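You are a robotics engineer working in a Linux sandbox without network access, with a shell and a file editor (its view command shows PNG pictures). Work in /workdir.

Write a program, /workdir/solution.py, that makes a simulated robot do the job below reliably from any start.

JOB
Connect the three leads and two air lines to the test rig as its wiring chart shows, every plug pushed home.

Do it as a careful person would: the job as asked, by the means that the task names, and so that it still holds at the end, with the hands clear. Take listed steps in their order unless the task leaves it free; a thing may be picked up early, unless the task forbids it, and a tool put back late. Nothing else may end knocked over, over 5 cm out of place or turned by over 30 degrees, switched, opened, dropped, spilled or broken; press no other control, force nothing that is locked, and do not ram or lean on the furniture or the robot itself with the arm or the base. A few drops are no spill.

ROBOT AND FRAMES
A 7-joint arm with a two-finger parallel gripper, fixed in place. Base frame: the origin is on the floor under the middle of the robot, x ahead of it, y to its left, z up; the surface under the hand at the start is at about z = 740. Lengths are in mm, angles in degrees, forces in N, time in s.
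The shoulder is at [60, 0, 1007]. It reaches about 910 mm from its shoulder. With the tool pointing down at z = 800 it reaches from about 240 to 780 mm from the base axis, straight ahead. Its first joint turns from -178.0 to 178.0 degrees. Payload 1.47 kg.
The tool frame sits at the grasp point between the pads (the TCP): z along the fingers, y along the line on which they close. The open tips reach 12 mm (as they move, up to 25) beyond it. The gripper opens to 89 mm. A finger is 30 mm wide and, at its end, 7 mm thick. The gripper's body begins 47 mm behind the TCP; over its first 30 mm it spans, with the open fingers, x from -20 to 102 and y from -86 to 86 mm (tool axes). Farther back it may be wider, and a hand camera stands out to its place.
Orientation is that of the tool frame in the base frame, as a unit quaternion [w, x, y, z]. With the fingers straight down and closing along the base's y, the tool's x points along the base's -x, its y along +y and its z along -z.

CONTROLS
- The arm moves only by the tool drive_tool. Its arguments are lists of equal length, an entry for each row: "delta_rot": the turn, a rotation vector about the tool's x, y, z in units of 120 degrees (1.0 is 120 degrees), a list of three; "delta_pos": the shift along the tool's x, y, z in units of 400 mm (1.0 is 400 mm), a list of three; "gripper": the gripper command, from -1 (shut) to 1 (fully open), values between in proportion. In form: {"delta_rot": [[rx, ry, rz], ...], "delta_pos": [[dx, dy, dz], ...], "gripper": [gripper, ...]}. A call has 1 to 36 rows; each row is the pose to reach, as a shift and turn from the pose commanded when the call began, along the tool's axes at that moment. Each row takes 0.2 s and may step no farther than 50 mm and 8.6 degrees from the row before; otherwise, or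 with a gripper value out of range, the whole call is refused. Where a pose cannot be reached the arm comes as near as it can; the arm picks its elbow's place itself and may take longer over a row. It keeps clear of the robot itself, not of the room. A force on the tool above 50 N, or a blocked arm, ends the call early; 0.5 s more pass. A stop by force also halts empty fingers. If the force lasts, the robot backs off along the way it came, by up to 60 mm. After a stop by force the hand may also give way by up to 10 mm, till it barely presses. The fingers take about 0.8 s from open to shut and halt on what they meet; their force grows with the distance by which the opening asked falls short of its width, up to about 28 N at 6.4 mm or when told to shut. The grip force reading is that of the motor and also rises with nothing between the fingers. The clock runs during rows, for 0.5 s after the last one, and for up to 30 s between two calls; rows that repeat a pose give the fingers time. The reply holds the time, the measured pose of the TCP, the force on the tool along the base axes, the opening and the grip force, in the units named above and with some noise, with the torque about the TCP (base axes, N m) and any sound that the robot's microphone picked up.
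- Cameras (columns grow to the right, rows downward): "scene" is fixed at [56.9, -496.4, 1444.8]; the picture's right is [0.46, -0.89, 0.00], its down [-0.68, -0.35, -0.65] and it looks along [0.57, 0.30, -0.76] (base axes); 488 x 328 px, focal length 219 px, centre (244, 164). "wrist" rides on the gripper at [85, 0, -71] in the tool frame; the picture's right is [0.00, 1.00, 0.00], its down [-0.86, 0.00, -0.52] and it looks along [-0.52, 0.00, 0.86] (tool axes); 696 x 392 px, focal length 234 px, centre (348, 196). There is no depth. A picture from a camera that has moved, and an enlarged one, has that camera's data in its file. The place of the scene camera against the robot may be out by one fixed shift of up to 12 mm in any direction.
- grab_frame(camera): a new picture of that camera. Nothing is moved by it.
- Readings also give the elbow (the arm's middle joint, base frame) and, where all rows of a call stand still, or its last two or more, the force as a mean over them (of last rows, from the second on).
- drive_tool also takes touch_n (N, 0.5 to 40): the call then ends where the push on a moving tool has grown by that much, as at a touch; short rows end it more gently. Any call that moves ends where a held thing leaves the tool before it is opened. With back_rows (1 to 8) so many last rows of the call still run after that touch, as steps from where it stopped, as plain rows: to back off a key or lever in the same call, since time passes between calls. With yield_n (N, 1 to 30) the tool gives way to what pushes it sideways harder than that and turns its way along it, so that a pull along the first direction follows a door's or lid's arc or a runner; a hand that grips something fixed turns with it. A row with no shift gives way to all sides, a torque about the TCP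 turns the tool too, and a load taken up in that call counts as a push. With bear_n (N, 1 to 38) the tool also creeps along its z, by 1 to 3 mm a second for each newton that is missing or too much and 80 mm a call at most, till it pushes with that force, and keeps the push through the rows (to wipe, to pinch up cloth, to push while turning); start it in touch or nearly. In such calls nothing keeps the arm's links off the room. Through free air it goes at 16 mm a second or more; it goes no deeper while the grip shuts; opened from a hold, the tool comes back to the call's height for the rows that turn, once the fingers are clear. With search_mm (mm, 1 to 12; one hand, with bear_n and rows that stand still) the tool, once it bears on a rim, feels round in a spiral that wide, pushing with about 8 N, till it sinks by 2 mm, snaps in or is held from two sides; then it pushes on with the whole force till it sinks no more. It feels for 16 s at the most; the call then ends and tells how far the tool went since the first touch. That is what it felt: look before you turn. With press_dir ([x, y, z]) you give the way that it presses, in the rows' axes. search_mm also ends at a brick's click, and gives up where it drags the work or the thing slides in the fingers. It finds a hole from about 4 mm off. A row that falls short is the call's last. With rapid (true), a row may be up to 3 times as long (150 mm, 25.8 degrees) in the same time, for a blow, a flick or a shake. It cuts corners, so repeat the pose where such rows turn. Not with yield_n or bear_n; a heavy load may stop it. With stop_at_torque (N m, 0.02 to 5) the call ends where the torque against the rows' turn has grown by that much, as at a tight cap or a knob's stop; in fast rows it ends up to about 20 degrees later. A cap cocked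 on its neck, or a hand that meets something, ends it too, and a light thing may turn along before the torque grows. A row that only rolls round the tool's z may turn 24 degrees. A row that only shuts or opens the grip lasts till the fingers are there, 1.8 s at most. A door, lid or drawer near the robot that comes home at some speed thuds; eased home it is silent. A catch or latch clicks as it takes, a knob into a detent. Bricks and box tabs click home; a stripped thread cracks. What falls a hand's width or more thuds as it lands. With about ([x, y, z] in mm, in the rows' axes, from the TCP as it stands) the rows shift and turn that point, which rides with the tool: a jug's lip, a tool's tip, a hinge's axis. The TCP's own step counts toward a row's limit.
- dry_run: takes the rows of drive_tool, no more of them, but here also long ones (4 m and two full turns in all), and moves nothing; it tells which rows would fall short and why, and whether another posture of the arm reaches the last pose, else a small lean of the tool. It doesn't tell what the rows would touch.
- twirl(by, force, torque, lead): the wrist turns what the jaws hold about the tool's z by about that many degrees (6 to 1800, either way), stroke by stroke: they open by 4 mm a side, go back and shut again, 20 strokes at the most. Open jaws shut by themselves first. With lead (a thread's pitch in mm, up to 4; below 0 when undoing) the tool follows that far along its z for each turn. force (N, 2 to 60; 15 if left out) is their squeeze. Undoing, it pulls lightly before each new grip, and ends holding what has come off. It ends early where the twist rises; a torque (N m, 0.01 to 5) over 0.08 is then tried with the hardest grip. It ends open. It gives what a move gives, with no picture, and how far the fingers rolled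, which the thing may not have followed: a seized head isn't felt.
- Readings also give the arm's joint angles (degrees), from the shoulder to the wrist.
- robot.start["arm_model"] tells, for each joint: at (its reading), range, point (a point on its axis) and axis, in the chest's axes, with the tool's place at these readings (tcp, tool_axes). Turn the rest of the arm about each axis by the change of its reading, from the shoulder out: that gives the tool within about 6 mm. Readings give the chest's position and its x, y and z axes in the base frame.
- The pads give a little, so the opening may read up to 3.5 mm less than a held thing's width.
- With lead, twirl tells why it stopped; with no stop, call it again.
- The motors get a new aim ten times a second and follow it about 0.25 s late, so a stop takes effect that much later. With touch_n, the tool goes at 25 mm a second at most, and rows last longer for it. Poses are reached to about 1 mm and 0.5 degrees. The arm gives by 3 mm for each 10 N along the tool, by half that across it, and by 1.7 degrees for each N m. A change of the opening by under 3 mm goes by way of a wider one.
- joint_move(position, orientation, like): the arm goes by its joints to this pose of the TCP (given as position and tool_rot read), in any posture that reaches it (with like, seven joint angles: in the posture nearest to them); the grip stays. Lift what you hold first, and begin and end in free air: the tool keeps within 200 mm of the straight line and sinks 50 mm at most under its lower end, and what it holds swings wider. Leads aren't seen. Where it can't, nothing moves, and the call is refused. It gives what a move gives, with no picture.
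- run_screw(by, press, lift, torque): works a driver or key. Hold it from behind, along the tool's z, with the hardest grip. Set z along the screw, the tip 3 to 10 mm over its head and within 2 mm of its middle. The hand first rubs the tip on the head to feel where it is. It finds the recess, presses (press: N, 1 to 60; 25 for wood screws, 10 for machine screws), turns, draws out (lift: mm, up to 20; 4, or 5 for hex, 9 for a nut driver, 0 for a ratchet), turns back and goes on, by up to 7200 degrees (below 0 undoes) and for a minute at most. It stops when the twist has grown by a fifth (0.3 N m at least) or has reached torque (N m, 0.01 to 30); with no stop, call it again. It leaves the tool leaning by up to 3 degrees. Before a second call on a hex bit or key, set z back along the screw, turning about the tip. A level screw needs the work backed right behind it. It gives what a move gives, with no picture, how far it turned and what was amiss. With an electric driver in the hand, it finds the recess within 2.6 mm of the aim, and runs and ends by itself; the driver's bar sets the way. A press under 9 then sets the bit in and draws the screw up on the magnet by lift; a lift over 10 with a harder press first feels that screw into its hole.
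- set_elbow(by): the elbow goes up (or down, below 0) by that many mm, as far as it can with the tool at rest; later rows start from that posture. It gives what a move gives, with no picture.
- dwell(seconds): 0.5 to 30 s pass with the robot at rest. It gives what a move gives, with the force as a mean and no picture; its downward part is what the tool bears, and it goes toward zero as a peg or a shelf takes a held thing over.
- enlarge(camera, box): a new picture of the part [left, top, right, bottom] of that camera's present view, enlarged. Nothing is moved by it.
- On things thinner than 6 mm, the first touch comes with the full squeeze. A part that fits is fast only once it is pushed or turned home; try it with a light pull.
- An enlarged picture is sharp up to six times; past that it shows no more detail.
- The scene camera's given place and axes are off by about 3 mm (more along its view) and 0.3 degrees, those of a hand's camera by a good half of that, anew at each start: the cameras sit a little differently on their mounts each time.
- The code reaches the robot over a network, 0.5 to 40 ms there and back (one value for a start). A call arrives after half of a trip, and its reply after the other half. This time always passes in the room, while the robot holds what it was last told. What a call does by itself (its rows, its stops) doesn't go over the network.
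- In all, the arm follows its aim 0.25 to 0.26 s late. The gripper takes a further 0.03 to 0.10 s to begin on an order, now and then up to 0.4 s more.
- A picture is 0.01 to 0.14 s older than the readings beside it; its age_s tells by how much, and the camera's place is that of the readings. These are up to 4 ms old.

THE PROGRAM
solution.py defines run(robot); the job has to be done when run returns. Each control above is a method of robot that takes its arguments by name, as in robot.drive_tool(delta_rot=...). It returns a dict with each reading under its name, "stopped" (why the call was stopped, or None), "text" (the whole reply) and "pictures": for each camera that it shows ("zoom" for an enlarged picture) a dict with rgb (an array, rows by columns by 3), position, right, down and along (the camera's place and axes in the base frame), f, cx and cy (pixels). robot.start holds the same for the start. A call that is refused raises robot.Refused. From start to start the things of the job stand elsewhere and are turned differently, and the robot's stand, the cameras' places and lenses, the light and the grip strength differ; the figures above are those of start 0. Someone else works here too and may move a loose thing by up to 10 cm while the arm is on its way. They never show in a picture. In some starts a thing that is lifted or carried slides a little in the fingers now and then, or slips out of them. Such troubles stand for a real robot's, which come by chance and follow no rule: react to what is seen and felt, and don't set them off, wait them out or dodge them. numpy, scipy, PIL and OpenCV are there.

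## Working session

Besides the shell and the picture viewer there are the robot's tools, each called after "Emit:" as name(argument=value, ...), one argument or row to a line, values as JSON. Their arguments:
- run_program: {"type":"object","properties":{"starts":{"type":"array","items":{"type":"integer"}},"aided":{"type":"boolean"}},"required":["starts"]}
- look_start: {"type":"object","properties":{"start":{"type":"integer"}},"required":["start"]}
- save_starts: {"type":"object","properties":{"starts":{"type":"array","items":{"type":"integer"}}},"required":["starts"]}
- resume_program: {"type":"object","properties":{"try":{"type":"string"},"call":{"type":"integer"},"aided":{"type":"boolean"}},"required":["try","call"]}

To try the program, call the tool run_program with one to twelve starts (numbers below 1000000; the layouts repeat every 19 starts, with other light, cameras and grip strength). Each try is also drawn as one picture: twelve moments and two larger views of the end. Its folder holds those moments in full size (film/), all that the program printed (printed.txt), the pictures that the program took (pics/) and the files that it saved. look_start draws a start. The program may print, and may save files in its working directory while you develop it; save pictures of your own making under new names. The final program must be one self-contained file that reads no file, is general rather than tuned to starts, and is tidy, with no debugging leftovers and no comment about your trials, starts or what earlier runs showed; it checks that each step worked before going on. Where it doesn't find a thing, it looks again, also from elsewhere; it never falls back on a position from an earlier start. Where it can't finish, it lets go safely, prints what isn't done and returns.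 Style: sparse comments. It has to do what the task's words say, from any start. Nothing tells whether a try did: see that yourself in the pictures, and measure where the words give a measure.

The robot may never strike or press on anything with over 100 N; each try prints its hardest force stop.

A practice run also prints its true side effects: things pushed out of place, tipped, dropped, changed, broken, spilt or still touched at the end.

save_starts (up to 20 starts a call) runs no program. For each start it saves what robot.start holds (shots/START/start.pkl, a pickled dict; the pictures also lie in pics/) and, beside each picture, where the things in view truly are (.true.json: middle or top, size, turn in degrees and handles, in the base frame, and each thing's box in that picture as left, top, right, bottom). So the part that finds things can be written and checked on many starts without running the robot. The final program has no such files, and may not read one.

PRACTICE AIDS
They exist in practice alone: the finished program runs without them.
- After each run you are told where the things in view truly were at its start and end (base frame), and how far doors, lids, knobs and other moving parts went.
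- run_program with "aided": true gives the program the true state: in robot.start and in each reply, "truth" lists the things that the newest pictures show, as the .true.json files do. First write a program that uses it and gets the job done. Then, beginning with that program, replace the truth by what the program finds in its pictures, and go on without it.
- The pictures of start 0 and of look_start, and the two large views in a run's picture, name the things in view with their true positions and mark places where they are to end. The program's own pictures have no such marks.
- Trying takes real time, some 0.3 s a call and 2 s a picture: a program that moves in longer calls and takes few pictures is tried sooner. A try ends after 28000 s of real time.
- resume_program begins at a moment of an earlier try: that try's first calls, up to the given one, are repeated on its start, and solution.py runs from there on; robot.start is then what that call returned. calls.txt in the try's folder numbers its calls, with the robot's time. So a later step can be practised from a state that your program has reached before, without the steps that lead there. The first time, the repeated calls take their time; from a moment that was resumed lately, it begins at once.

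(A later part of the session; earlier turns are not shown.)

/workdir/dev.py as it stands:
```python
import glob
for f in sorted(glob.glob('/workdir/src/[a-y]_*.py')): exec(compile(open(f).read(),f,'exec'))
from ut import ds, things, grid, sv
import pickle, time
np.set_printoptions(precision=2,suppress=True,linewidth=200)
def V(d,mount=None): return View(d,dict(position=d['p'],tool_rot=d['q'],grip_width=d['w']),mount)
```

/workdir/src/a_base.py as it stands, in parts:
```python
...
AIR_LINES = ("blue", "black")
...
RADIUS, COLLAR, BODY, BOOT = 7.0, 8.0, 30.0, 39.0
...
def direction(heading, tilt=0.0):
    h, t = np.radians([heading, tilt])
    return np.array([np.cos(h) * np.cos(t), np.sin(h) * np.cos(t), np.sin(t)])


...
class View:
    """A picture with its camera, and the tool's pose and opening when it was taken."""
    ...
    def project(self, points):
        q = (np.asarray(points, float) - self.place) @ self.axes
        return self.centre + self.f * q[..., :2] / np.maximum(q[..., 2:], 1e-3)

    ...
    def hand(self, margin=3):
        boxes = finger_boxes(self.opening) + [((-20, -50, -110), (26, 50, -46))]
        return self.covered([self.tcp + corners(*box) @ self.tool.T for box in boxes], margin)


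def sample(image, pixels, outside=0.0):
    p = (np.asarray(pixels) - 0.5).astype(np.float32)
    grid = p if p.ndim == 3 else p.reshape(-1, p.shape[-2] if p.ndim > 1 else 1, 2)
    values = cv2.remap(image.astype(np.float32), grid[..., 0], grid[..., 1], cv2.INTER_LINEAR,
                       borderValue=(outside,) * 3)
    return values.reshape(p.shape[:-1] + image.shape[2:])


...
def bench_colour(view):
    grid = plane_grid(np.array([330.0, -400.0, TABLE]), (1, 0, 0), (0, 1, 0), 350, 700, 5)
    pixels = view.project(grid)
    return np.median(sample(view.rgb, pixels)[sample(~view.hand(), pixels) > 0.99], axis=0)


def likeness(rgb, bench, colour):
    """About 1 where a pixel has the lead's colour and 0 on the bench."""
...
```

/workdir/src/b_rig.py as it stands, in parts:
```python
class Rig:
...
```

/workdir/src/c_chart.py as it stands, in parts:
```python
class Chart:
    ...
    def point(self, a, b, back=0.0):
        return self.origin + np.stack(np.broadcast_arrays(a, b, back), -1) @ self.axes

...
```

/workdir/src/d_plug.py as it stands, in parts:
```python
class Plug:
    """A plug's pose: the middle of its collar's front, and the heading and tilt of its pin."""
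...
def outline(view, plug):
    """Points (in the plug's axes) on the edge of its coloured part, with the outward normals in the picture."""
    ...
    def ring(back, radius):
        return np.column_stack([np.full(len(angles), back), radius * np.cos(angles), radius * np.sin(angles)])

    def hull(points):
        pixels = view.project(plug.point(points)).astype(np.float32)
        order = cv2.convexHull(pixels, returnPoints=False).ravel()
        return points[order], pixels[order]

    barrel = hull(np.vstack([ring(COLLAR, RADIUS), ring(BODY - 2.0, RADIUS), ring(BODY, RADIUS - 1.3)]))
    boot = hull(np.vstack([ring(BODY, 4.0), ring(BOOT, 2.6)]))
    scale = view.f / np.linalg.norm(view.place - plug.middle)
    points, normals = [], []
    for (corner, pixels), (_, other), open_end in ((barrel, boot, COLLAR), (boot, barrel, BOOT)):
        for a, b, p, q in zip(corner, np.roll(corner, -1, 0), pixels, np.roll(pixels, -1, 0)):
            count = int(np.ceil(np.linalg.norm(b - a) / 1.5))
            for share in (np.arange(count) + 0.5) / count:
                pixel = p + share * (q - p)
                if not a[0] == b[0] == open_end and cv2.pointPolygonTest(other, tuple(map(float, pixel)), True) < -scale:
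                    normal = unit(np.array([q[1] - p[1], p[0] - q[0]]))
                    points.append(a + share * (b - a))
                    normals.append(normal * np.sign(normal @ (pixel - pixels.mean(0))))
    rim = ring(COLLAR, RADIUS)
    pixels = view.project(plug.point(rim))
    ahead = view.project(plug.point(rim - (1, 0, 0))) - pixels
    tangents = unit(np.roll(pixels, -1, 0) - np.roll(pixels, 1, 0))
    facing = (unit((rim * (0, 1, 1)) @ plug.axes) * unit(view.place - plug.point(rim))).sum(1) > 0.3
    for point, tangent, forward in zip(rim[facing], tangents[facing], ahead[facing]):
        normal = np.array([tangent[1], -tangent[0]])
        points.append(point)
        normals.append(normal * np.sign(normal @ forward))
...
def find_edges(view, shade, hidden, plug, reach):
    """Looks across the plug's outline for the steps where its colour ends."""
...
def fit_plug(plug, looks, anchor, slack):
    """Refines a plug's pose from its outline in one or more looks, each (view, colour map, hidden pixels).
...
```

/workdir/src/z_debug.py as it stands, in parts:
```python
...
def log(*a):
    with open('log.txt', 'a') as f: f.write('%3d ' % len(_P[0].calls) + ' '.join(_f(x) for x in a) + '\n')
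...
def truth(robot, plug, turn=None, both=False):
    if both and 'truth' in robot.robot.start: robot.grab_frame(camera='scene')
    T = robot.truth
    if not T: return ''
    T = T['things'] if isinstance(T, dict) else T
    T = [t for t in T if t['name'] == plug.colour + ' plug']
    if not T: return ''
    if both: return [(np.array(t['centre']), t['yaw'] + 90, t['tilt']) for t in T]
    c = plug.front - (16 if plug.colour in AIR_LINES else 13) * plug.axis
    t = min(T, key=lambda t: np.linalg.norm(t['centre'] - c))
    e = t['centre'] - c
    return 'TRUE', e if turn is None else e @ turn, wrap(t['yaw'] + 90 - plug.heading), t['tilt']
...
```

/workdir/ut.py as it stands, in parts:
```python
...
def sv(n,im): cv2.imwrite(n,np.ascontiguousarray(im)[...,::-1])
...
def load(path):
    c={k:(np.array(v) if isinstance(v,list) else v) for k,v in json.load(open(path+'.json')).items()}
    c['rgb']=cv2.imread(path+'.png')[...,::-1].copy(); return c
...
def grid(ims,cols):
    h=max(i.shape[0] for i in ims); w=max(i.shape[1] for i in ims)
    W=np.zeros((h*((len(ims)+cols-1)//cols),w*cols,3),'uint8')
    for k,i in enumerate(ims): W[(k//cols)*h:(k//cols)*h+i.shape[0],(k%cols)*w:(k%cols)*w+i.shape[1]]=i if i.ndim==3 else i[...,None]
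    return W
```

```bash
cd /workdir; cut -c1-260 runs/010_start0/log.txt | head -90
```

```text
  7 chart [ 669.5 -187.   -18.5] {'orange': ('HUB 1', 'PROBE'), 'yellow': ('HUB 2', 'BEAM'), 'green': ('HUB 3', 'GAUGE'), 'blue': ('VALVE A', 'PUSHER OUT'), 'black': ('VALVE B', 'PUSHER IN')}
  9 chart [ 669.5 -186.   -18.5] {'orange': ('HUB 1', 'PROBE'), 'yellow': ('HUB 2', 'BEAM'), 'green': ('HUB 3', 'GAUGE'), 'blue': ('VALVE A', 'PUSHER OUT'), 'black': ('VALVE B', 'PUSHER IN')}
 17 rig [456.8  61.5 740.1] 0.07 [-0.4 -0.1  0.5  0.2 -0.1 -0.2] 13 13 0.05
 19 rig [456.8  61.5 740.2] 0.06 [-0.5 -0.1  0.5  0.2 -0.1 -0.2] 19 18 0.10
 24   option orange [636.5 120.5 747. ] -88.00 0.82 (0.08 0.29) 1.00
 24   option orange [582.5 117.5 747. ] -88.00 0.81 (0.38 0.23) -1.00
 24   option yellow [380.  138.5 747. ] -104.00 0.76 (0.09 0.38) 1.00
 24   option yellow [327.5 149.  747. ] -104.00 0.73 (0.50 0.39) -1.00
 24   option green [345.5  11.  747. ] -64.00 0.67 (0.36 0.31) -1.00
 24   option green [395.   36.5 747. ] -64.00 0.67 (0.39 0.34) 1.00
 24 plug orange [636.5 120.5 747. ] -88.00
 26   plan ((83.90 HUB 1 [300. 114.   2.]) (24.38 PROBE [132. 114.   2.])) 1.00
 28   hover [637.7  98.9 740.4 272.7  -0.3] 1.00 0.93
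 31   close [637.7 103.8 746.3 272.4 -10.5] 0.91 (TRUE [ 0.8 -2.6 -1.7] -0.41 90)
 34   gripped 14.20 [ 21.2   0.  -23.1   0.  -10.3]
 35   held [-3.5 -0.6  0.7] [-0.8 -3.9] 0.81 (TRUE [ 1.6 -0.3 -1.7] -0.27 90) 14.20
 41   hang [ 403.8 -237.8 1190.3] [ 0.3  0.7 -0.5] (([ 345. -248.  858.] 192.00 4) ([ 414. -238. 1168.] 0.00 90))
 48   held [-0.5  0.3 -0.1] [0.9 1.8] 0.92 (TRUE [ 1.7 -0.3 -1.4] 0.56 101) 14.20
 53   push 13.05 [-2.  -0.7  0.1] (stopped in row 3: the force on the tool changed by as much as was asked; the commanded pose now lies on the row's line, as far along as the tool got)
 58   home 5.95 [0.6 0.4 1.2] (mean force: [-5.84, -0.61, 0.02] the tool went since the first touch: [7.3, 0.1, -1.1] stopped in row 3: it sank and bears again, or is held from two sides; the commanded pose is now the measured one)
 61   pull -0.60 2.80 5.95 (mean force: [2.84, 0.97, -0.57])
 62 TROUBLE the plug did not go home ()
 70   option orange [345.5 -50.5 747. ] 0.00 0.47 (1.19 0.01) 0
 70   option yellow [380.  138.5 747. ] -104.00 0.77 (0.09 0.08) 1.00
 70   option yellow [327.5 149.  747. ] -104.00 0.72 (0.52 0.09) -1.00
 70   option green [395.   36.5 747. ] -64.00 0.69 (0.35 0.34) 1.00
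 70   option green [345.5  11.  747. ] -64.00 0.68 (0.39 0.31) -1.00
 70 plug yellow [380.  138.5 747. ] -104.00
 72   plan ((70.50 BEAM [180. 108.   2.]) (10.46 HUB 2 [-30. 120.   2.])) 1.00
 74   hover [377.1 118.8 738.8 259.1  -0.3] 1.00 0.92
 77   close [378.  122.6 744.4 259.   -6.1] 0.95 (TRUE [ 0.5 -0.3  1.2] -0.04 90)
 82   gripped 14.40 [ 20.2   0.  -21.9   0.   -6.1]
 83   held [ 0.5 -0.2  0.5] [-0.   0.2] 0.85 (TRUE [ 0.4 -0.   1.2] -0.13 90) 14.40
 88   hang [ 409.4 -118.7 1188.4] [ 0.3  0.7 -1.3] (([ 330. -139.  862.] 195.00 5) ([ 417. -119. 1169.] 0.00 90))
 95   held [ 1.2  0.2 -0.8] [0.1 0.9] 0.86 (TRUE [ 0.7 -0.1  0.8] 0.36 96) 14.40
 98   push 11.86 [-2.  -1.  -0.6] (stopped in row 4: the force on the tool changed by as much as was asked; the commanded pose now lies on the row's line, as far along as the tool got)
102   home -1.60 [-0.3 -0.1  0.2] (mean force: [-8.36, -1.01, 0.72] the tool went since the first touch: [15.2, -0.1, 0.0] heard: snap stopped in row 3: it sank and bears again, or is held from two sides; the commanded pose is now the measured one)
105   pull 0.80 5.70 -1.63 (mean force: [5.41, 1.05, -1.49])
109    socket BEAM [-0.1 -0.8 -0. ] [-0.4 -0. ] 0.69 (TRUE [ 2.2  0.6 -0.2] -1.06 91)
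109   seated True
112   option yellow [ 330.5 -112.   747. ] -64.00 0.80 (0.11 0.03) 0
112 plug yellow [ 330.5 -112.   747. ] -64.00
114   hover [ 337.7 -130.2  738.7  295.3   -0.3] 1.00 0.89
117   close [ 336.4 -126.   745.4  296.1   -7. ] 0.91 (TRUE [ 1.3 -0.6  0.1] -1.14 90)
122   gripped 13.80 [ 20.4   0.  -21.5   0.   -7.4]
123   held [-4.5  2.   2.4] [ 5.  -8.8] 0.85 (TRUE [ 1.6 -0.2  0. ] -0.09 90) 13.80
129   held [-2.4 -1.   0.2] [-2.1 -6.5] 0.86 (TRUE [1.4 0.3 0.4] -0.23 97) 13.80
132   push 12.91 [-1.2 -0.1 -0.3] (stopped in row 3: the force on the tool changed by as much as was asked; the commanded pose now lies on the row's line, as far along as the tool got)
137   home 3.80 [1.1 0.  0.4] (mean force: [-6.29, -0.26, -0.87] the tool went since the first touch: [8.6, -0.5, 0.6] stopped in row 3: it sank and bears again, or is held from two sides; the commanded pose is now the measured one)
140   pull -1.70 4.10 3.76 (mean force: [5.05, -0.04, -0.84])
141 TROUBLE the plug did not go home ()
150   option yellow [363.5 -97.  747. ] -32.00 0.78 (0.13 0.01) 0
150 plug yellow [363.5 -97.  747. ] -32.00
152   hover [ 376.1 -107.1  740.1  325.5  -11.9] 1.00 0.90
155   close [ 374.5 -106.2  745.5  325.4   -8.1] 0.96 (TRUE [ 1.1 -1.1 -0.4] -0.40 90)
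160   gripped 14.00 [ 21.2   0.  -22.2   0.   -8.2]
161   held [ 0.9  0.3 -0.1] [-0.2  1.6] 0.89 (TRUE [ 2.4  0.1 -0.4] -0.31 90) 14.00
169   held [-4.9 -1.6  2.5] [-3.5 -8.1] 0.89 (TRUE [ 1.6 -0.2 -0.2] 3.12 98) 14.00
173   push 13.46 [-1.7  0.   0.6] (stopped in row 3: the force on the tool changed by as much as was asked; the commanded pose now lies on the row's line, as far along as the tool got)
178   home 5.70 [-0.6 -0.6  0.6] (mean force: [-7.63, -0.13, 0.46] the tool went since the first touch: [8.4, -0.7, -3.2] stopped in row 3: it sank and bears again, or is held from two sides; the commanded pose is now the measured one)
181   pull -0.80 4.30 5.76 (mean force: [4.16, -0.08, -0.93])
182 TROUBLE the plug did not go home ()
191   option yellow [360.5 -95.5 747. ] -24.00 0.79 (0.82 0.00) 0
191 plug yellow [360.5 -95.5 747. ] -24.00
193   hover [ 378.2 -103.1  740.4  338.5   -0.2] 1.00 0.89
196   close [ 375.5 -101.8  743.5  338.6   -9.2] 0.98 (TRUE [1.4 0.1 1.4] -0.62 90)
198   gripped 13.40 [ 20.6   0.  -22.7   0.   -9.2]
199   held [0.5 0.2 0.7] [-0.2  1.2] 0.87 (TRUE [ 1.6 -0.3  1.4] 0.20 90) 13.40
204   held [1.2 0.1 0.5] [0.1 1.2] 0.84 (TRUE [ 1.2 -0.3  1.6] 4.87 99) 14.20
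209   push 12.71 [-1.1 -0.7  0.3] (stopped in row 3: the force on the tool changed by as much as was asked; the commanded pose now lies on the row's line, as far along as the tool got)
214   home 4.97 [-1.1 -0.9 -0.1] (mean force: [-8.25, -0.17, 0.98] the tool went since the first touch: [8.8, 0.4, -3.1] stopped in row 3: it sank and bears again, or is held from two sides; the commanded pose is now the measured one)
217   pull 0.40 6.70 4.94 (mean force: [6.21, 0.66, -2.18])
218 TROUBLE the plug did not go home ()
228   option blue [ 471.5 -451.   747. ] 128.00 0.77 (0.13 0.14) 1.00
228   option blue [ 515. -418.  747.] 128.00 0.75 (3.00 0.17) -1.00
228   option black [ 357.5 -433.   747. ] 64.00 0.86 (0.10 0.37) 1.00
228   option black [ 407.  -458.5  747. ] 64.00 0.85 (0.11 0.41) -1.00
228 plug blue [ 471.5 -451.   747. ] 128.00
230   plan ((61.10 VALVE A [408. 114.   2.]) (23.80 PUSHER OUT [204. 114.   2.])) 1.00
232   hover [ 456.9 -431.9  738.7  126.8    0.3] 1.00 0.96
235   close [ 459.4 -434.6  743.9  126.5   -9.1] 0.93 (TRUE [0.2 1.3 0.6] 0.49 90)
240   gripped 14.20 [ 20.8   0.  -23.3   0.   -9.2]
241   held [1.  0.9 0.7] [-0.2  4.2] 0.89 (TRUE [0.1 0.1 0.6] 0.59 90) 14.20
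247   hang [ 403.  -346.2 1190. ] [-0.4 -0.1 -0.8] (([ 409. -346. 1170.] 1.00 90) ([ 337. -335.  859.] 190.00 2))
254   held [ 0.7 -0.2 -0.1] [-0.9  4. ] 0.80 (TRUE [0.3 0.5 0.9] 0.91 99) 14.20
257   push 6.78 [-1.6 -0.7  0.2] (stopped in row 4: the force on the tool changed by as much as was asked; the commanded pose now lies on the row's line, as far along as the tool got)
259   home 1.08 [ 1.7  0.  -0.6] (mean force: [-7.37, 0.13, -0.11] the tool went since the first touch: [5.9, 0.0, -2.3] stopped in row 3: it sank and bears again, or is held from two sides; the commanded pose is now the measured one)
262   pull -2.40 4.70 1.14 (mean force: [4.55, -0.93, -2.01])
266    socket VALVE A [-0.  -0.9 -7.6] [ 0.2 -0. ] 1.00 (TRUE [-1.1 -0.4 -2.2] -0.06 94)
266   seated False
```

View /workdir/runs/010_start0/film.png

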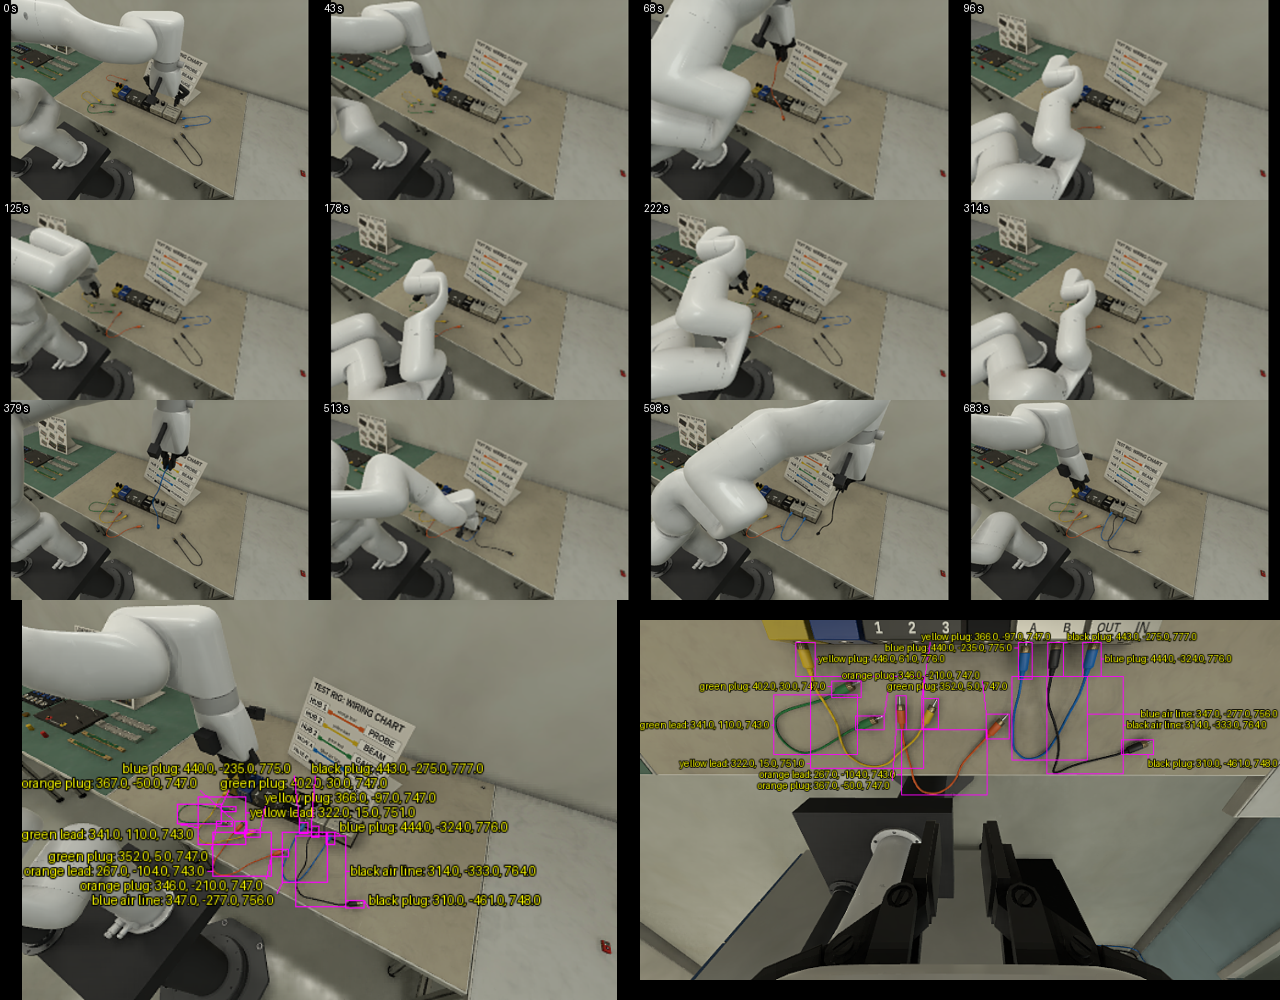

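```bash
cd /workdir; cat >> dev.py <<'E'
class Run:
    def __init__(s,name):
        s.d='/workdir/runs/'+name; s.calls=pickle.load(open(s.d+'/calls.pkl','rb')); s.mount=np.zeros(6); s.rig=None
        import re
        for l in open(s.d+'/log.txt'):
            if l.split()[1]=='rig':
                x=[float(a) for a in re.findall(r'-?\d+\.\d*',l)]; s.rig=Rig(x[0],x[1],x[3],x[2]); s.mount=np.array(x[4:10])
        s.pics=[k+1 for k,c in enumerate(s.calls) if c[2]['pictures']]
        s.bench=bench_colour(s.view(s.pics[0]))
    def view(s,n):
        name,kw,r=s.calls[n-1]; key=list(r['pictures'])[0]; p=dict(r['pictures'][key]); p['rgb']=cv2.imread(f'{s.d}/pics/{n:03d}_{key}.png')[...,::-1]
        rd=next(c[2] for c in s.calls[:n][::-1] if 'tool_rot' in c[2]); v=View(p,rd,s.mount); v.truth=r.get('truth'); return v
    def true(s,v,colour,near):
        T=v.truth; T=T['things'] if isinstance(T,dict) else T
        t=min((t for t in T if t['name']==colour+' plug'),key=lambda t:np.linalg.norm(t['centre']-np.array(near))); h=t['yaw']+90; tl=t['tilt']-90
        return Plug(colour,[*(np.array(t['centre'])+(16 if colour in AIR_LINES else 13)*direction(h,tl)),h,tl])
def draw(v,plugs,crop=None,k=1):
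    im=cv2.resize(np.clip(v.rgb*1.3,0,255).astype('uint8'),None,fx=k,fy=k,interpolation=cv2.INTER_CUBIC)
    for p,col in zip(plugs,[(255,0,255),(0,255,255),(255,255,255)]*5):
        for q in v.project(p.point(outline(v,p)[0])): cv2.circle(im,tuple(int(a) for a in q*k),1,col,-1)
    im=np.ascontiguousarray(im[::-1,::-1])
    return im if crop is None else im[:,int((348-crop)*k):int((348+crop)*k)]
E
cat > t7.py <<'E'
from dev import *
R=Run('010_start0'); ims=[]
for n,c,near in ((74,'yellow',(380,138,747)),(77,'yellow',(380,138,747)),(83,'yellow',(380,138,747)),(235,'blue',(471,-451,747))):
    v=R.view(n); t=R.true(v,c,near); t.pose[2]=747; t=Plug(c,t.pose)
    look=(v,likeness(v.rgb,R.bench,c),v.hand(0)*(n!=83))
    p=fit_plug(t,[look],t.pose,np.array([10,10,.001,10,.001])); print(p.pose-t.pose,p.score)
    k=3 if n==74 else 2
    im=draw(v,[p],None,k); u=(v.size-v.project(p.middle))*k; ims.append(im[max(int(u[1]-260),0):int(u[1]+300),int(u[0]-150):int(u[0]+150)])
sv('v/a.png',grid(ims,4))
E
python t7.py
```

```text
[ WARN:0@0.348] global loadsave.cpp:275 findDecoder imread_('/workdir/runs/010_start0/pics/074_zoom.png'): can't open/read file: check file path/integrity
Traceback (most recent call last):
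  File "/workdir/t7.py", line 4, in <module>
    v=R.view(n); t=R.true(v,c,near); t.pose[2]=747; t=Plug(c,t.pose)
  File "/workdir/dev.py", line 17, in view
    name,kw,r=s.calls[n-1]; key=list(r['pictures'])[0]; p=dict(r['pictures'][key]); p['rgb']=cv2.imread(f'{s.d}/pics/{n:03d}_{key}.png')[...,::-1]
                                                                                             ~~~~~~~~~~~~~~~~~~~~~~~~~~~~~~~~~~~~~~~~~~~^^^^^^^^^^
TypeError: 'NoneType' object is not subscriptable
```

View /workdir/v/a.png

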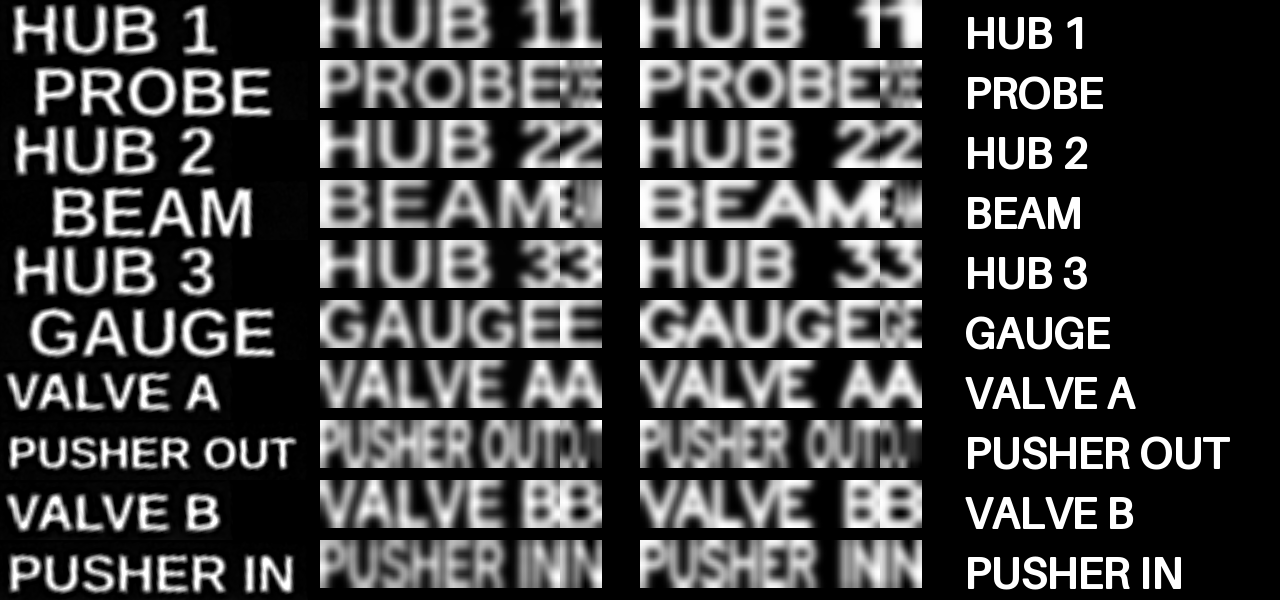

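```bash
cd /workdir; ls runs/010_start0/pics | grep png | head -20 | tr '\n' ' '; ls runs/010_start0/pics | grep -c png; python -c "
from dev import *
c=pickle.load(open('runs/010_start0/calls.pkl','rb')); p=[k+1 for k,x in enumerate(c) if x[2]['pictures']]; print(p[:20],len(p))"; du -sh runs; df -h /workdir | tail -1
```

```text
000_scene.png 000_wrist.png 003_wrist.png 006_wrist.png 008_zoom.png 010_zoom.png 013_zoom.png 015_zoom.png 017_zoom.png 020_zoom.png 022_zoom.png 029_wrist.png 032_wrist.png 034_zoom.png 038_zoom.png 042_zoom.png 051_scene.png 059_zoom.png 086_wrist.png 089_wrist.png 79
[3, 5, 7, 9, 11, 13, 15, 17, 19, 24, 26, 28, 31, 35, 41, 48, 70, 72, 74, 77] 77
389M	runs
/dev/vda        252G  1.8G   80G   3% /
```

```bash
cd /workdir; python - <<'E'
s=open('dev.py').read()
s=s.replace("cv2.imread(f'{s.d}/pics/{n:03d}_{key}.png')","cv2.imread(s.files[s.pics.index(n)])").replace("        s.bench=","        s.files=sorted(glob.glob(s.d+'/pics/*.png'),key=lambda f:int(f.split('/')[-1].split('_')[0]))[2:]\n        s.bench=")
open('dev.py','w').write(s)
E
python t7.py
```

```text
[-0.63  0.82 -0.    0.04  0.  ] 0.8260869565217391
[-0.46  1.31 -0.   -0.35  0.  ] 0.8955223880597015
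[ 0.12  0.6  -0.    0.77  0.  ] 0.746268656716418
[ 0.66 -1.62 -0.   -0.84  0.  ] 0.8181818181818182
```

View /workdir/v/a.png

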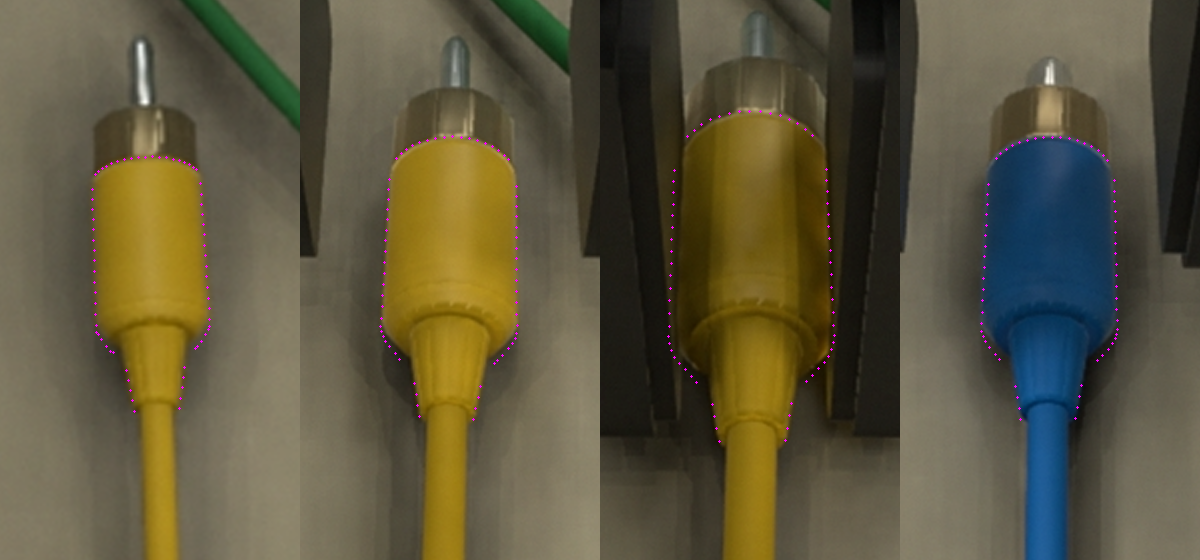

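```bash
cd /workdir; python - <<'E'
s=open('src/d_plug.py').read()
s=s.replace("barrel = hull(np.vstack([ring(COLLAR, RADIUS), ring(BODY - 2.0, RADIUS), ring(BODY, RADIUS - 1.3)]))\n    boot = hull(np.vstack([ring(BODY, 4.0), ring(BOOT, 2.6)]))",
"barrel, boot = (hull(np.vstack([ring(*circle) for circle in part])) for part in (BARREL_SHAPE, BOOT_SHAPE))")
s=s.replace("((barrel, boot, COLLAR), (boot, barrel, BOOT))","((barrel, boot, BARREL_SHAPE[0][0]), (boot, barrel, BOOT_SHAPE[-1][0]))").replace("rim = ring(COLLAR, RADIUS)","rim = ring(*BARREL_SHAPE[0])")
open('src/d_plug.py','w').write(s)
s=open('src/a_base.py').read()
s=s.replace("PIN = {","BARREL_SHAPE, BOOT_SHAPE = ((8.0, 7.0), (28.0, 7.0), (30.0, 5.7)), ((30.0, 4.0), (39.0, 2.6))\nPIN = {")
open('src/a_base.py','w').write(s)
E
cat > t8.py <<'E'
import dev
from dev import *
R=Run('010_start0'); items=[]; col=None; prev=None
for l in open(R.d+'/log.txt'):
    w=l.replace('[',' ').replace(']',' ').split()
    if w[1]=='plug': col=w[2]; near=[float(a) for a in w[3:6]]
    if w[1]=='hover': h=int(w[0])
    if w[1]=='close':
        vs=[R.view(h),R.view(int(w[0]))]; t=R.true(vs[1],col,near)
        if abs(t.tilt)<1: items.append((col,[(v,likeness(v.rgb,R.bench,col),v.hand(0)) for v in vs],t))
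print(len(items))
def setp(x):
    dev.BARREL_SHAPE=((8.0,x[0]),(x[1],x[0]),(x[2],x[3])); dev.BOOT_SHAPE=((x[2],x[4]),(38.5,x[5]))
x=np.array([6.8,27.5,29.3,5.5,3.9,2.5]); 
for it in range(4):
    setp(x); A=[];b=[]; out=[]
    for col,looks,t in items:
        t.pose[2]=747; p=fit_plug(Plug(col,t.pose),looks,t.pose,np.array([10,10,.001,10,.001]))
        q=fit_plug(p,looks,p.pose,np.array([10,10,10,10,10])); out.append((col,(p.front-t.front)@p.axis,q.pose[2]-747,q.tilt,p.score))
        for v,sh,hd in looks:
            pts,nr,px,sc,_=find_edges(v,sh,hd,p,1.0)
            def deform(y):
                P=pts.copy(); r=np.hypot(P[:,1],P[:,2]); t_=P[:,0]; boot=r<4.6
                tt=np.where(boot,np.interp(t_,[x[2],38.5],[y[2],38.5]),np.interp(t_,[8,x[1],x[2]],[8,y[1],y[2]]))
                rr=np.where(boot,np.interp(t_,[x[2],38.5],[y[4]/x[4],y[5]/x[5]]),np.interp(t_,[8,x[1],x[2]],[y[0]/x[0],y[0]/x[0],y[3]/x[3]]))
                P[:,0]=tt; P[:,1:]*=rr[:,None]; return ((v.project(p.point(P))-px)*nr).sum(1)/sc
            r0=deform(x); A.append(np.array([(deform(x+0.01*e)-r0)/0.01 for e in np.eye(6)]).T); b.append(r0)
    A=np.vstack(A); b=np.concatenate(b); d=least_squares(lambda d:np.r_[A@d+b,d*0.3],np.zeros(6),loss='cauchy',f_scale=0.2).x; x=x+d; print(x,np.median(np.abs(b)))
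for o in out: print(o[0],np.array(o[1:]))
E
python t8.py
```

```text
9
[ 6.83 27.15 28.92  5.51  4.21  2.55] 0.1592196529626831
[ 6.84 27.03 28.49  5.76  4.27  2.54] 0.14757566308432318
[ 6.85 26.93 28.35  5.89  4.32  2.52] 0.14365644716348785
[ 6.85 26.95 28.16  6.01  4.33  2.53] 0.1504411375522644
orange [-1.18  0.68 -4.56  0.92]
yellow [-0.8  -0.54  2.16  1.  ]
yellow [-1.08  0.21  0.56  1.  ]
yellow [-1.33  0.77 -1.58  1.  ]
yellow [-1.86 -0.6   0.05  1.  ]
blue [-1.81 -0.24 -2.23  0.99]
blue [-2.76 -0.34 -1.05  0.99]
black [-2.   -0.44 -3.14  0.63]
black [-2.24 -1.02 -5.39  0.81]
```

```bash
cd /workdir; grep -n -A1 '!!' runs/010_start0/log.txt | cut -c1-330 | tail -20; python - <<'E'
import pickle
c=pickle.load(open('/workdir/runs/010_start0/calls.pkl','rb'))
import numpy as np
last=None
for k,(n,kw,r) in enumerate(c):
    if 'joint angles' in r:
        q=np.array(r['joint angles'])
        if last is None or abs(q-last)[[2,6]].max()>60: print(k+1,r['position'],q.round(),r['elbow']); last=q
E
```

```text
117:336   !! drive_tool (439.40 -274.50 844.10) (95.60 -14.40 -130.40 127.20 -16.40 43.80 156.00) (stopped in row 4: the held thing left the tool; the commanded pose is now the measured one)
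118-343   option black [ 333.5 -523.   747. ] -88.00 0.88 (0.13 0.46) -1.00
--
126:358   !! drive_tool (334.30 -529.60 1121.00) (88.60 -47.60 -102.60 44.50 -50.70 111.70 -140.10) (heard: pop)
127:359   !! drive_tool (371.90 -493.80 1133.70) (94.70 -63.30 -59.80 45.60 -89.80 129.20 -175.10) (out of reach, approached as far as the arm can: row 11 (row 11: joint 7 at its end (1 is at the shoulder); short by 6.0 mm and 5.0 degrees))
128-359 TROUBLE the lead was held back (out of reach, approached as far as the arm can: row 11 (row 11: joint 7 at its end (1 is at the shoulder); short by 6.0 mm and 5.0 degrees))
--
149:417   !! drive_tool (308.70 -458.40 867.80) (112.70 -16.40 -174.00 113.20 -1.70 50.50 175.70) (out of reach, approached as far as the arm can: row 1 (row 1: joint 3, 7 at its end (1 is at the shoulder); short by 8.0 mm and 3.0 degrees))
150-417 TROUBLE the arm did not get there (out of reach, approached as far as the arm can: row 1 (row 1: joint 3, 7 at its end (1 is at the shoulder); short by 8.0 mm and 3.0 degrees))
--
153:426   !! drive_tool (306.40 -451.30 877.40) (114.30 -14.00 -175.60 115.00 -0.80 50.80 175.50) (out of reach, approached as far as the arm can: row 13 (row 13: joint 3, 7 at its end (1 is at the shoulder); short by 3.0 mm and 4.0 degrees))
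154-426 TROUBLE the arm did not get there (out of reach, approached as far as the arm can: row 13 (row 13: joint 3, 7 at its end (1 is at the shoulder); short by 3.0 mm and 4.0 degrees))
1 [362.8, -354.4, 1060.4] [-49.  -3.  -1. 104.   0.  78. 130.] [84.9, -28.3, 1302.6]
22 [459.2, 129.7, 1006.0] [  0.  -9.  17. 119.   2.  72. -10.] [64.6, 15.3, 1304.5]
27 [638.1, 121.9, 872.5] [  1.  29.  14.  94.  -8.  57. -75.] [246.4, 13.5, 1240.1]
39 [404.0, -238.0, 1190.2] [  77.  -50.  -56.   83.  -47.  120. -175.] [54.7, -212.0, 1219.0]
69 [468.3, 195.4, 1053.6] [107. -19. -71. 107. -18.  80. -50.] [131.7, -65.3, 1288.8]
71 [340.7, -15.1, 1052.1] [ 50. -51. -34. 135. -26.  91.  27.] [-46.2, -171.7, 1225.3]
78 [381.9, 142.1, 766.3] [ 120.  -22. -102.  151.  -45.   32.  -23.] [165.0, -80.4, 1274.9]
85 [381.0, 141.9, 1190.7] [ 90. -32. -42.  98. -21. 105. -32.] [91.8, -119.1, 1276.9]
86 [409.5, -118.8, 1188.5] [ 101.  -66.  -40.   90.  -55.  135. -143.] [141.7, -242.1, 1162.4]
110 [388.2, 62.0, 967.6] [ 97. -73. -57. 136. -54.  99. -25.] [137.6, -260.3, 1121.4]
111 [341.6, 60.5, 1053.2] [ 77. -57. -40. 133. -32.  96.  50.] [41.8, -225.3, 1201.1]
113 [328.3, -110.0, 872.7] [ 62. -95. -66. 152. -70. 106. -80.] [-34.3, -280.7, 1002.6]
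127 [406.4, -89.8, 795.2] [  69.  -96.  -84.  150.  -93.   92. -142.] [4.1, -290.7, 979.8]
148 [347.3, -13.9, 966.9] [ 69. -68. -50. 145. -45.  92. -44.] [3.1, -254.3, 1148.6]
149 [341.1, 61.4, 1053.6] [ 55. -45. -29. 135. -20.  87.  35.] [-15.2, -157.7, 1246.6]
151 [362.7, -95.0, 871.7] [  66.  -83.  -69.  148.  -68.   95. -112.] [-14.3, -283.3, 1060.6]
189 [348.0, -14.7, 967.1] [ 63. -62. -48. 146. -42.  87. -49.] [-16.7, -235.8, 1174.2]
190 [340.8, 61.3, 1053.6] [ 48. -43. -25. 135. -17.  85.  31.] [-33.0, -135.2, 1251.9]
192 [359.1, -94.4, 872.6] [  63.  -79.  -69.  149.  -66.   91. -121.] [-21.6, -273.9, 1084.6]
226 [435.9, -390.1, 1008.2] [ 74. -42. -95.  92. -42.  86.   3.] [52.2, -202.4, 1224.7]
245 [402.7, -346.4, 1190.2] [  87.  -13. -122.   70.  -12.  103.  142.] [98.3, -94.4, 1285.3]
267 [385.5, -234.8, 968.5] [  94.   16. -135.  128.   15.   67.   38.] [97.5, 47.1, 1298.6]
268 [342.1, -234.1, 1052.4] [ 106.   26. -152.  124.   12.   78.  -51.] [57.2, 89.0, 1289.0]
271 [354.6, -315.5, 916.4] [  66.   10. -115.  130.   10.   54.  104.] [113.9, 6.4, 1300.2]
272 [358.7, -343.5, 871.5] [  68.  -11. -116.  128.  -13.   48.  172.] [75.7, -84.7, 1290.6]
301 [464.4, -488.9, 1053.8] [ 110.  -43. -137.   49.  -28.   96.   51.] [174.9, -201.2, 1194.6]
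303 [340.5, -319.3, 1053.0] [  73.   18. -130.  114.   14.   78.  -61.] [114.3, 43.2, 1295.0]
305 [356.0, -434.5, 871.4] [  80.  -24. -132.  112.  -22.   54.   75.] [71.6, -155.1, 1257.9]
318 [403.4, -467.0, 1144.3] [ 105.  -32. -139.   48.  -21.  105.  136.] [143.7, -176.8, 1234.0]
342 [465.0, -488.8, 1052.1] [ 107.  -46. -129.   48.  -34.   98.   53.] [168.8, -209.5, 1188.5]
344 [341.2, -319.2, 1054.5] [ 28. -28. -62. 112. -24.  82. -28.] [-18.9, -93.1, 1279.7]
346 [333.5, -522.0, 871.7] [  67.  -57. -105.   91.  -56.   77. -122.] [6.9, -249.3, 1156.4]
367 [438.1, -490.6, 1009.9] [ 89. -69. -77.  63. -76. 110.  11.] [109.6, -270.1, 1122.0]
373 [344.8, -455.4, 914.7] [ 60. -73. -81. 100. -71.  96. 138.] [-31.5, -267.2, 1102.9]
410 [388.0, -275.6, 968.1] [ 47. -40. -72. 122. -39.  75.  77.] [-21.1, -162.9, 1240.1]
411 [341.6, -274.0, 1053.8] [ 50. -60. -57. 116. -48. 102.  -0.] [-62.3, -212.8, 1181.6]
414 [320.2, -410.9, 919.6] [ 49. -27. -99. 116. -31.  63. 140.] [6.8, -140.8, 1262.5]
415 [310.6, -458.2, 870.5] [ 113.  -16. -174.  113.   -2.   51.  175.] [122.2, -119.9, 1273.9]
421 [332.8, -322.8, 1006.8] [  96.   13. -149.  122.    7.   69.    5.] [84.8, 22.4, 1301.7]
425 [314.8, -411.0, 916.4] [  83.   -8. -140.  119.   -6.   56.  131.] [86.4, -82.2, 1291.0]
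430 [331.8, -227.7, 1008.4] [ 109.   27. -154.  133.   12.   72.   10.] [52.8, 92.9, 1290.7]
```

```bash
cd /workdir; sed -n '91,126p' runs/010_start0/log.txt | grep -v option | cut -c1-280
```

```text
269 plug blue [ 360.5 -344.5  747. ] -32.00
273   hover [ 378.6 -357.2  738.2  326.6   -0.1] 1.00 0.98
276   close [ 376.2 -355.6  743.3  326.8   -7.2] 0.88 (TRUE [ 1.1 -0.1  1.7] 0.23 90)
278   gripped 13.40 [ 20.5   0.  -24.1   0.   -7.3]
279   held [ 1.9 -0.  -0.6] [1.3 1.3] 0.91 (TRUE [1.  0.2 1.7] 0.46 90) 13.40
287   held [ 5.1  0.1 -1.6] [-0.1  9.4] 0.95 (TRUE [ 0.8 -0.5  1.7] 0.87 97) 13.40
289   push 7.18 [-1.4 -0.9 -6.3] (stopped in row 4: the force on the tool changed by as much as was asked; the commanded pose now lies on the row's line, as far along as the tool got)
293   home -1.60 [-1.  -0.3  0.1] (mean force: [-6.89, 0.42, -0.29] the tool went since the first touch: [8.7, -0.1, 0.0] heard: snap stopped in row 3: it sank and bears again, or is held from two sides; the commanded pose is now the measured one)
296   pull -0.10 2.90 -1.59 (mean force: [3.48, -0.73, -1.4])
300    socket PUSHER OUT [ 0.1 -3.9 -6.3] [-0.3 -0. ] 1.00 (TRUE [ 2.8 -0.4 -0.2] -0.06 91)
300   seated False
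302 plug black [ 357.5 -433.   747. ] 64.00
304   plan ((83.90 VALVE B [528. 114.   2.]) (20.39 PUSHER IN [210. 108.   2.])) 1.00
306   hover [ 366.2 -414.8  738.7   62.7   -8.6] 1.00 0.89
309   close [ 365.1 -417.1  746.6   62.9    0.5] 0.59 (TRUE [1.2 1.3 0.6] -0.91 90)
314   gripped 14.20 [ 20.9   0.  -20.2   0.    0.4]
315   held [ 0.3 -0.6  0.1] [ 0.3 -0.1] 0.09 (TRUE [1.7 0.2 0.6] 0.07 90) 14.20
320   hang [ 403.5 -466.9 1144.4] [-0.3 -0.3  0. ] (([ 410. -467. 1125.] 0.00 90) ([ 411. -441.  824.] 190.00 17))
326   held [-0.2  0.   5.8] [0.5 0.1] 0.18 (TRUE [1.4 0.4 1.1] 0.12 89) 14.20
330   push 3.29 [ 0.7 -0.6  0.3] (stopped in row 5: the force on the tool changed by as much as was asked; the commanded pose now lies on the row's line, as far along as the tool got)
331   home -0.65 [-16.5   2.5   5.5] (mean force: [-12.76, 2.03, 4.67] heard: snap)
334   pull 16.10 -0.20 -0.60 (mean force: [0.85, -0.5, -3.43])
335 TROUBLE the plug did not go home (stopped in row 2: the force on the tool changed by as much as was asked; the commanded pose now lies on the row's line, as far along as the tool got)
336   !! drive_tool (439.40 -274.50 844.10) (95.60 -14.40 -130.40 127.20 -16.40 43.80 156.00) (stopped in row 4: the held thing left the tool; the commanded pose is now the measured one)
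343 plug black [ 333.5 -523.   747. ] -88.00
345   plan ((53.90 VALVE B [528. 114.   2.]) (50.35 PUSHER IN [210. 108.   2.])) -1.00
347   hover [ 336.8 -548.4  746.8  276.5    0. ] 0.74 0.89
350   close [ 336.6 -548.7  746.6  275.8    0.5] 0.72 (TRUE [0.  5.8 0.5] 0.22 90)
355   gripped 13.50 [ 20.9   0.  -19.6   0.    0.1]
356   held [ 0.  -0.4 -0.1] [ 0.1 -0.4] 0.23 (TRUE [-5.9 -0.   0.5] -0.16 90) 13.50
358   !! drive_tool (334.30 -529.60 1121.00) (88.60 -47.60 -102.60 44.50 -50.70 111.70 -140.10) (heard: pop)
```

```bash
cd /workdir; sed -i 's/^BARREL_SHAPE, BOOT_SHAPE = .*/BARREL_SHAPE, BOOT_SHAPE = ((8.0, 6.85), (27.0, 6.85), (28.2, 6.0)), ((28.2, 4.3), (38.0, 2.6))/; s/^RADIUS, COLLAR, BODY, BOOT = .*/RADIUS, COLLAR, BODY, BOOT = 7.0, 8.0, 28.0, 38.0/; s/^PIN = .*/PIN = {"orange": 14.0, "yellow": 14.0, "green": 14.0, "blue": 10.0, "black": 10.0}/' src/a_base.py
sed -i 's/(16 if colour in AIR_LINES else 13)/(14 if colour in AIR_LINES else 12)/' dev.py; sed -i 's/(16 if plug.colour in AIR_LINES else 13)/(14 if plug.colour in AIR_LINES else 12)/' src/z_debug.py
cat > t7.py <<'E'
from dev import *
R=Run('010_start0'); ims=[];im2=[]
for n,c,near in ((306,'black',(357,-433,747)),(309,'black',(357,-433,747)),(315,'black',(357,-433,747)),(326,'black',(420,-275,776)),(350,'black',(333,-523,747)),(356,'black',(333,-523,747))):
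    v=R.view(n); t=R.true(v,c,near)
    sh=likeness(v.rgb,R.bench,c)
    k=2 if n==306 else 1
    im=draw(v,[t],None,k); u=(v.size-v.project(t.middle))*k; sl=np.s_[max(int(u[1]-180),0):int(u[1]+200),int(u[0]-110):int(u[0]+110)]
    ims.append(np.clip(im[sl]*1.5,0,255).astype('uint8')); im2.append((cv2.resize(sh,None,fx=k,fy=k)[::-1,::-1]*255).astype('uint8')[sl])
    print(n,[ (sample(v.rgb,v.project(t.point(np.array([[a,0,7.]]))))[0]/R.bench).round(2) for a in (4,12,20)])
print(R.bench)
sv('v/a.png',grid(ims+im2,6))
E
python t7.py
```

```text
306 [array([0.77, 0.7 , 0.6 ], dtype=float32), array([0.34, 0.36, 0.41], dtype=float32), array([0.36, 0.39, 0.44], dtype=float32)]
309 [array([0.63, 0.58, 0.48], dtype=float32), array([0.28, 0.31, 0.34], dtype=float32), array([0.28, 0.3 , 0.34], dtype=float32)]
315 [array([0.53, 0.51, 0.39], dtype=float32), array([0.19, 0.2 , 0.23], dtype=float32), array([0.19, 0.2 , 0.22], dtype=float32)]
326 [array([0.54, 0.51, 0.41], dtype=float32), array([0.14, 0.15, 0.14], dtype=float32), array([0.11, 0.12, 0.13], dtype=float32)]
350 [array([0.64, 0.62, 0.53], dtype=float32), array([0.26, 0.29, 0.32], dtype=float32), array([0.3 , 0.32, 0.36], dtype=float32)]
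356 [array([0.43, 0.44, 0.36], dtype=float32), array([0.11, 0.12, 0.13], dtype=float32), array([0.1 , 0.1 , 0.11], dtype=float32)]
[117.78 110.33  89.61]
```

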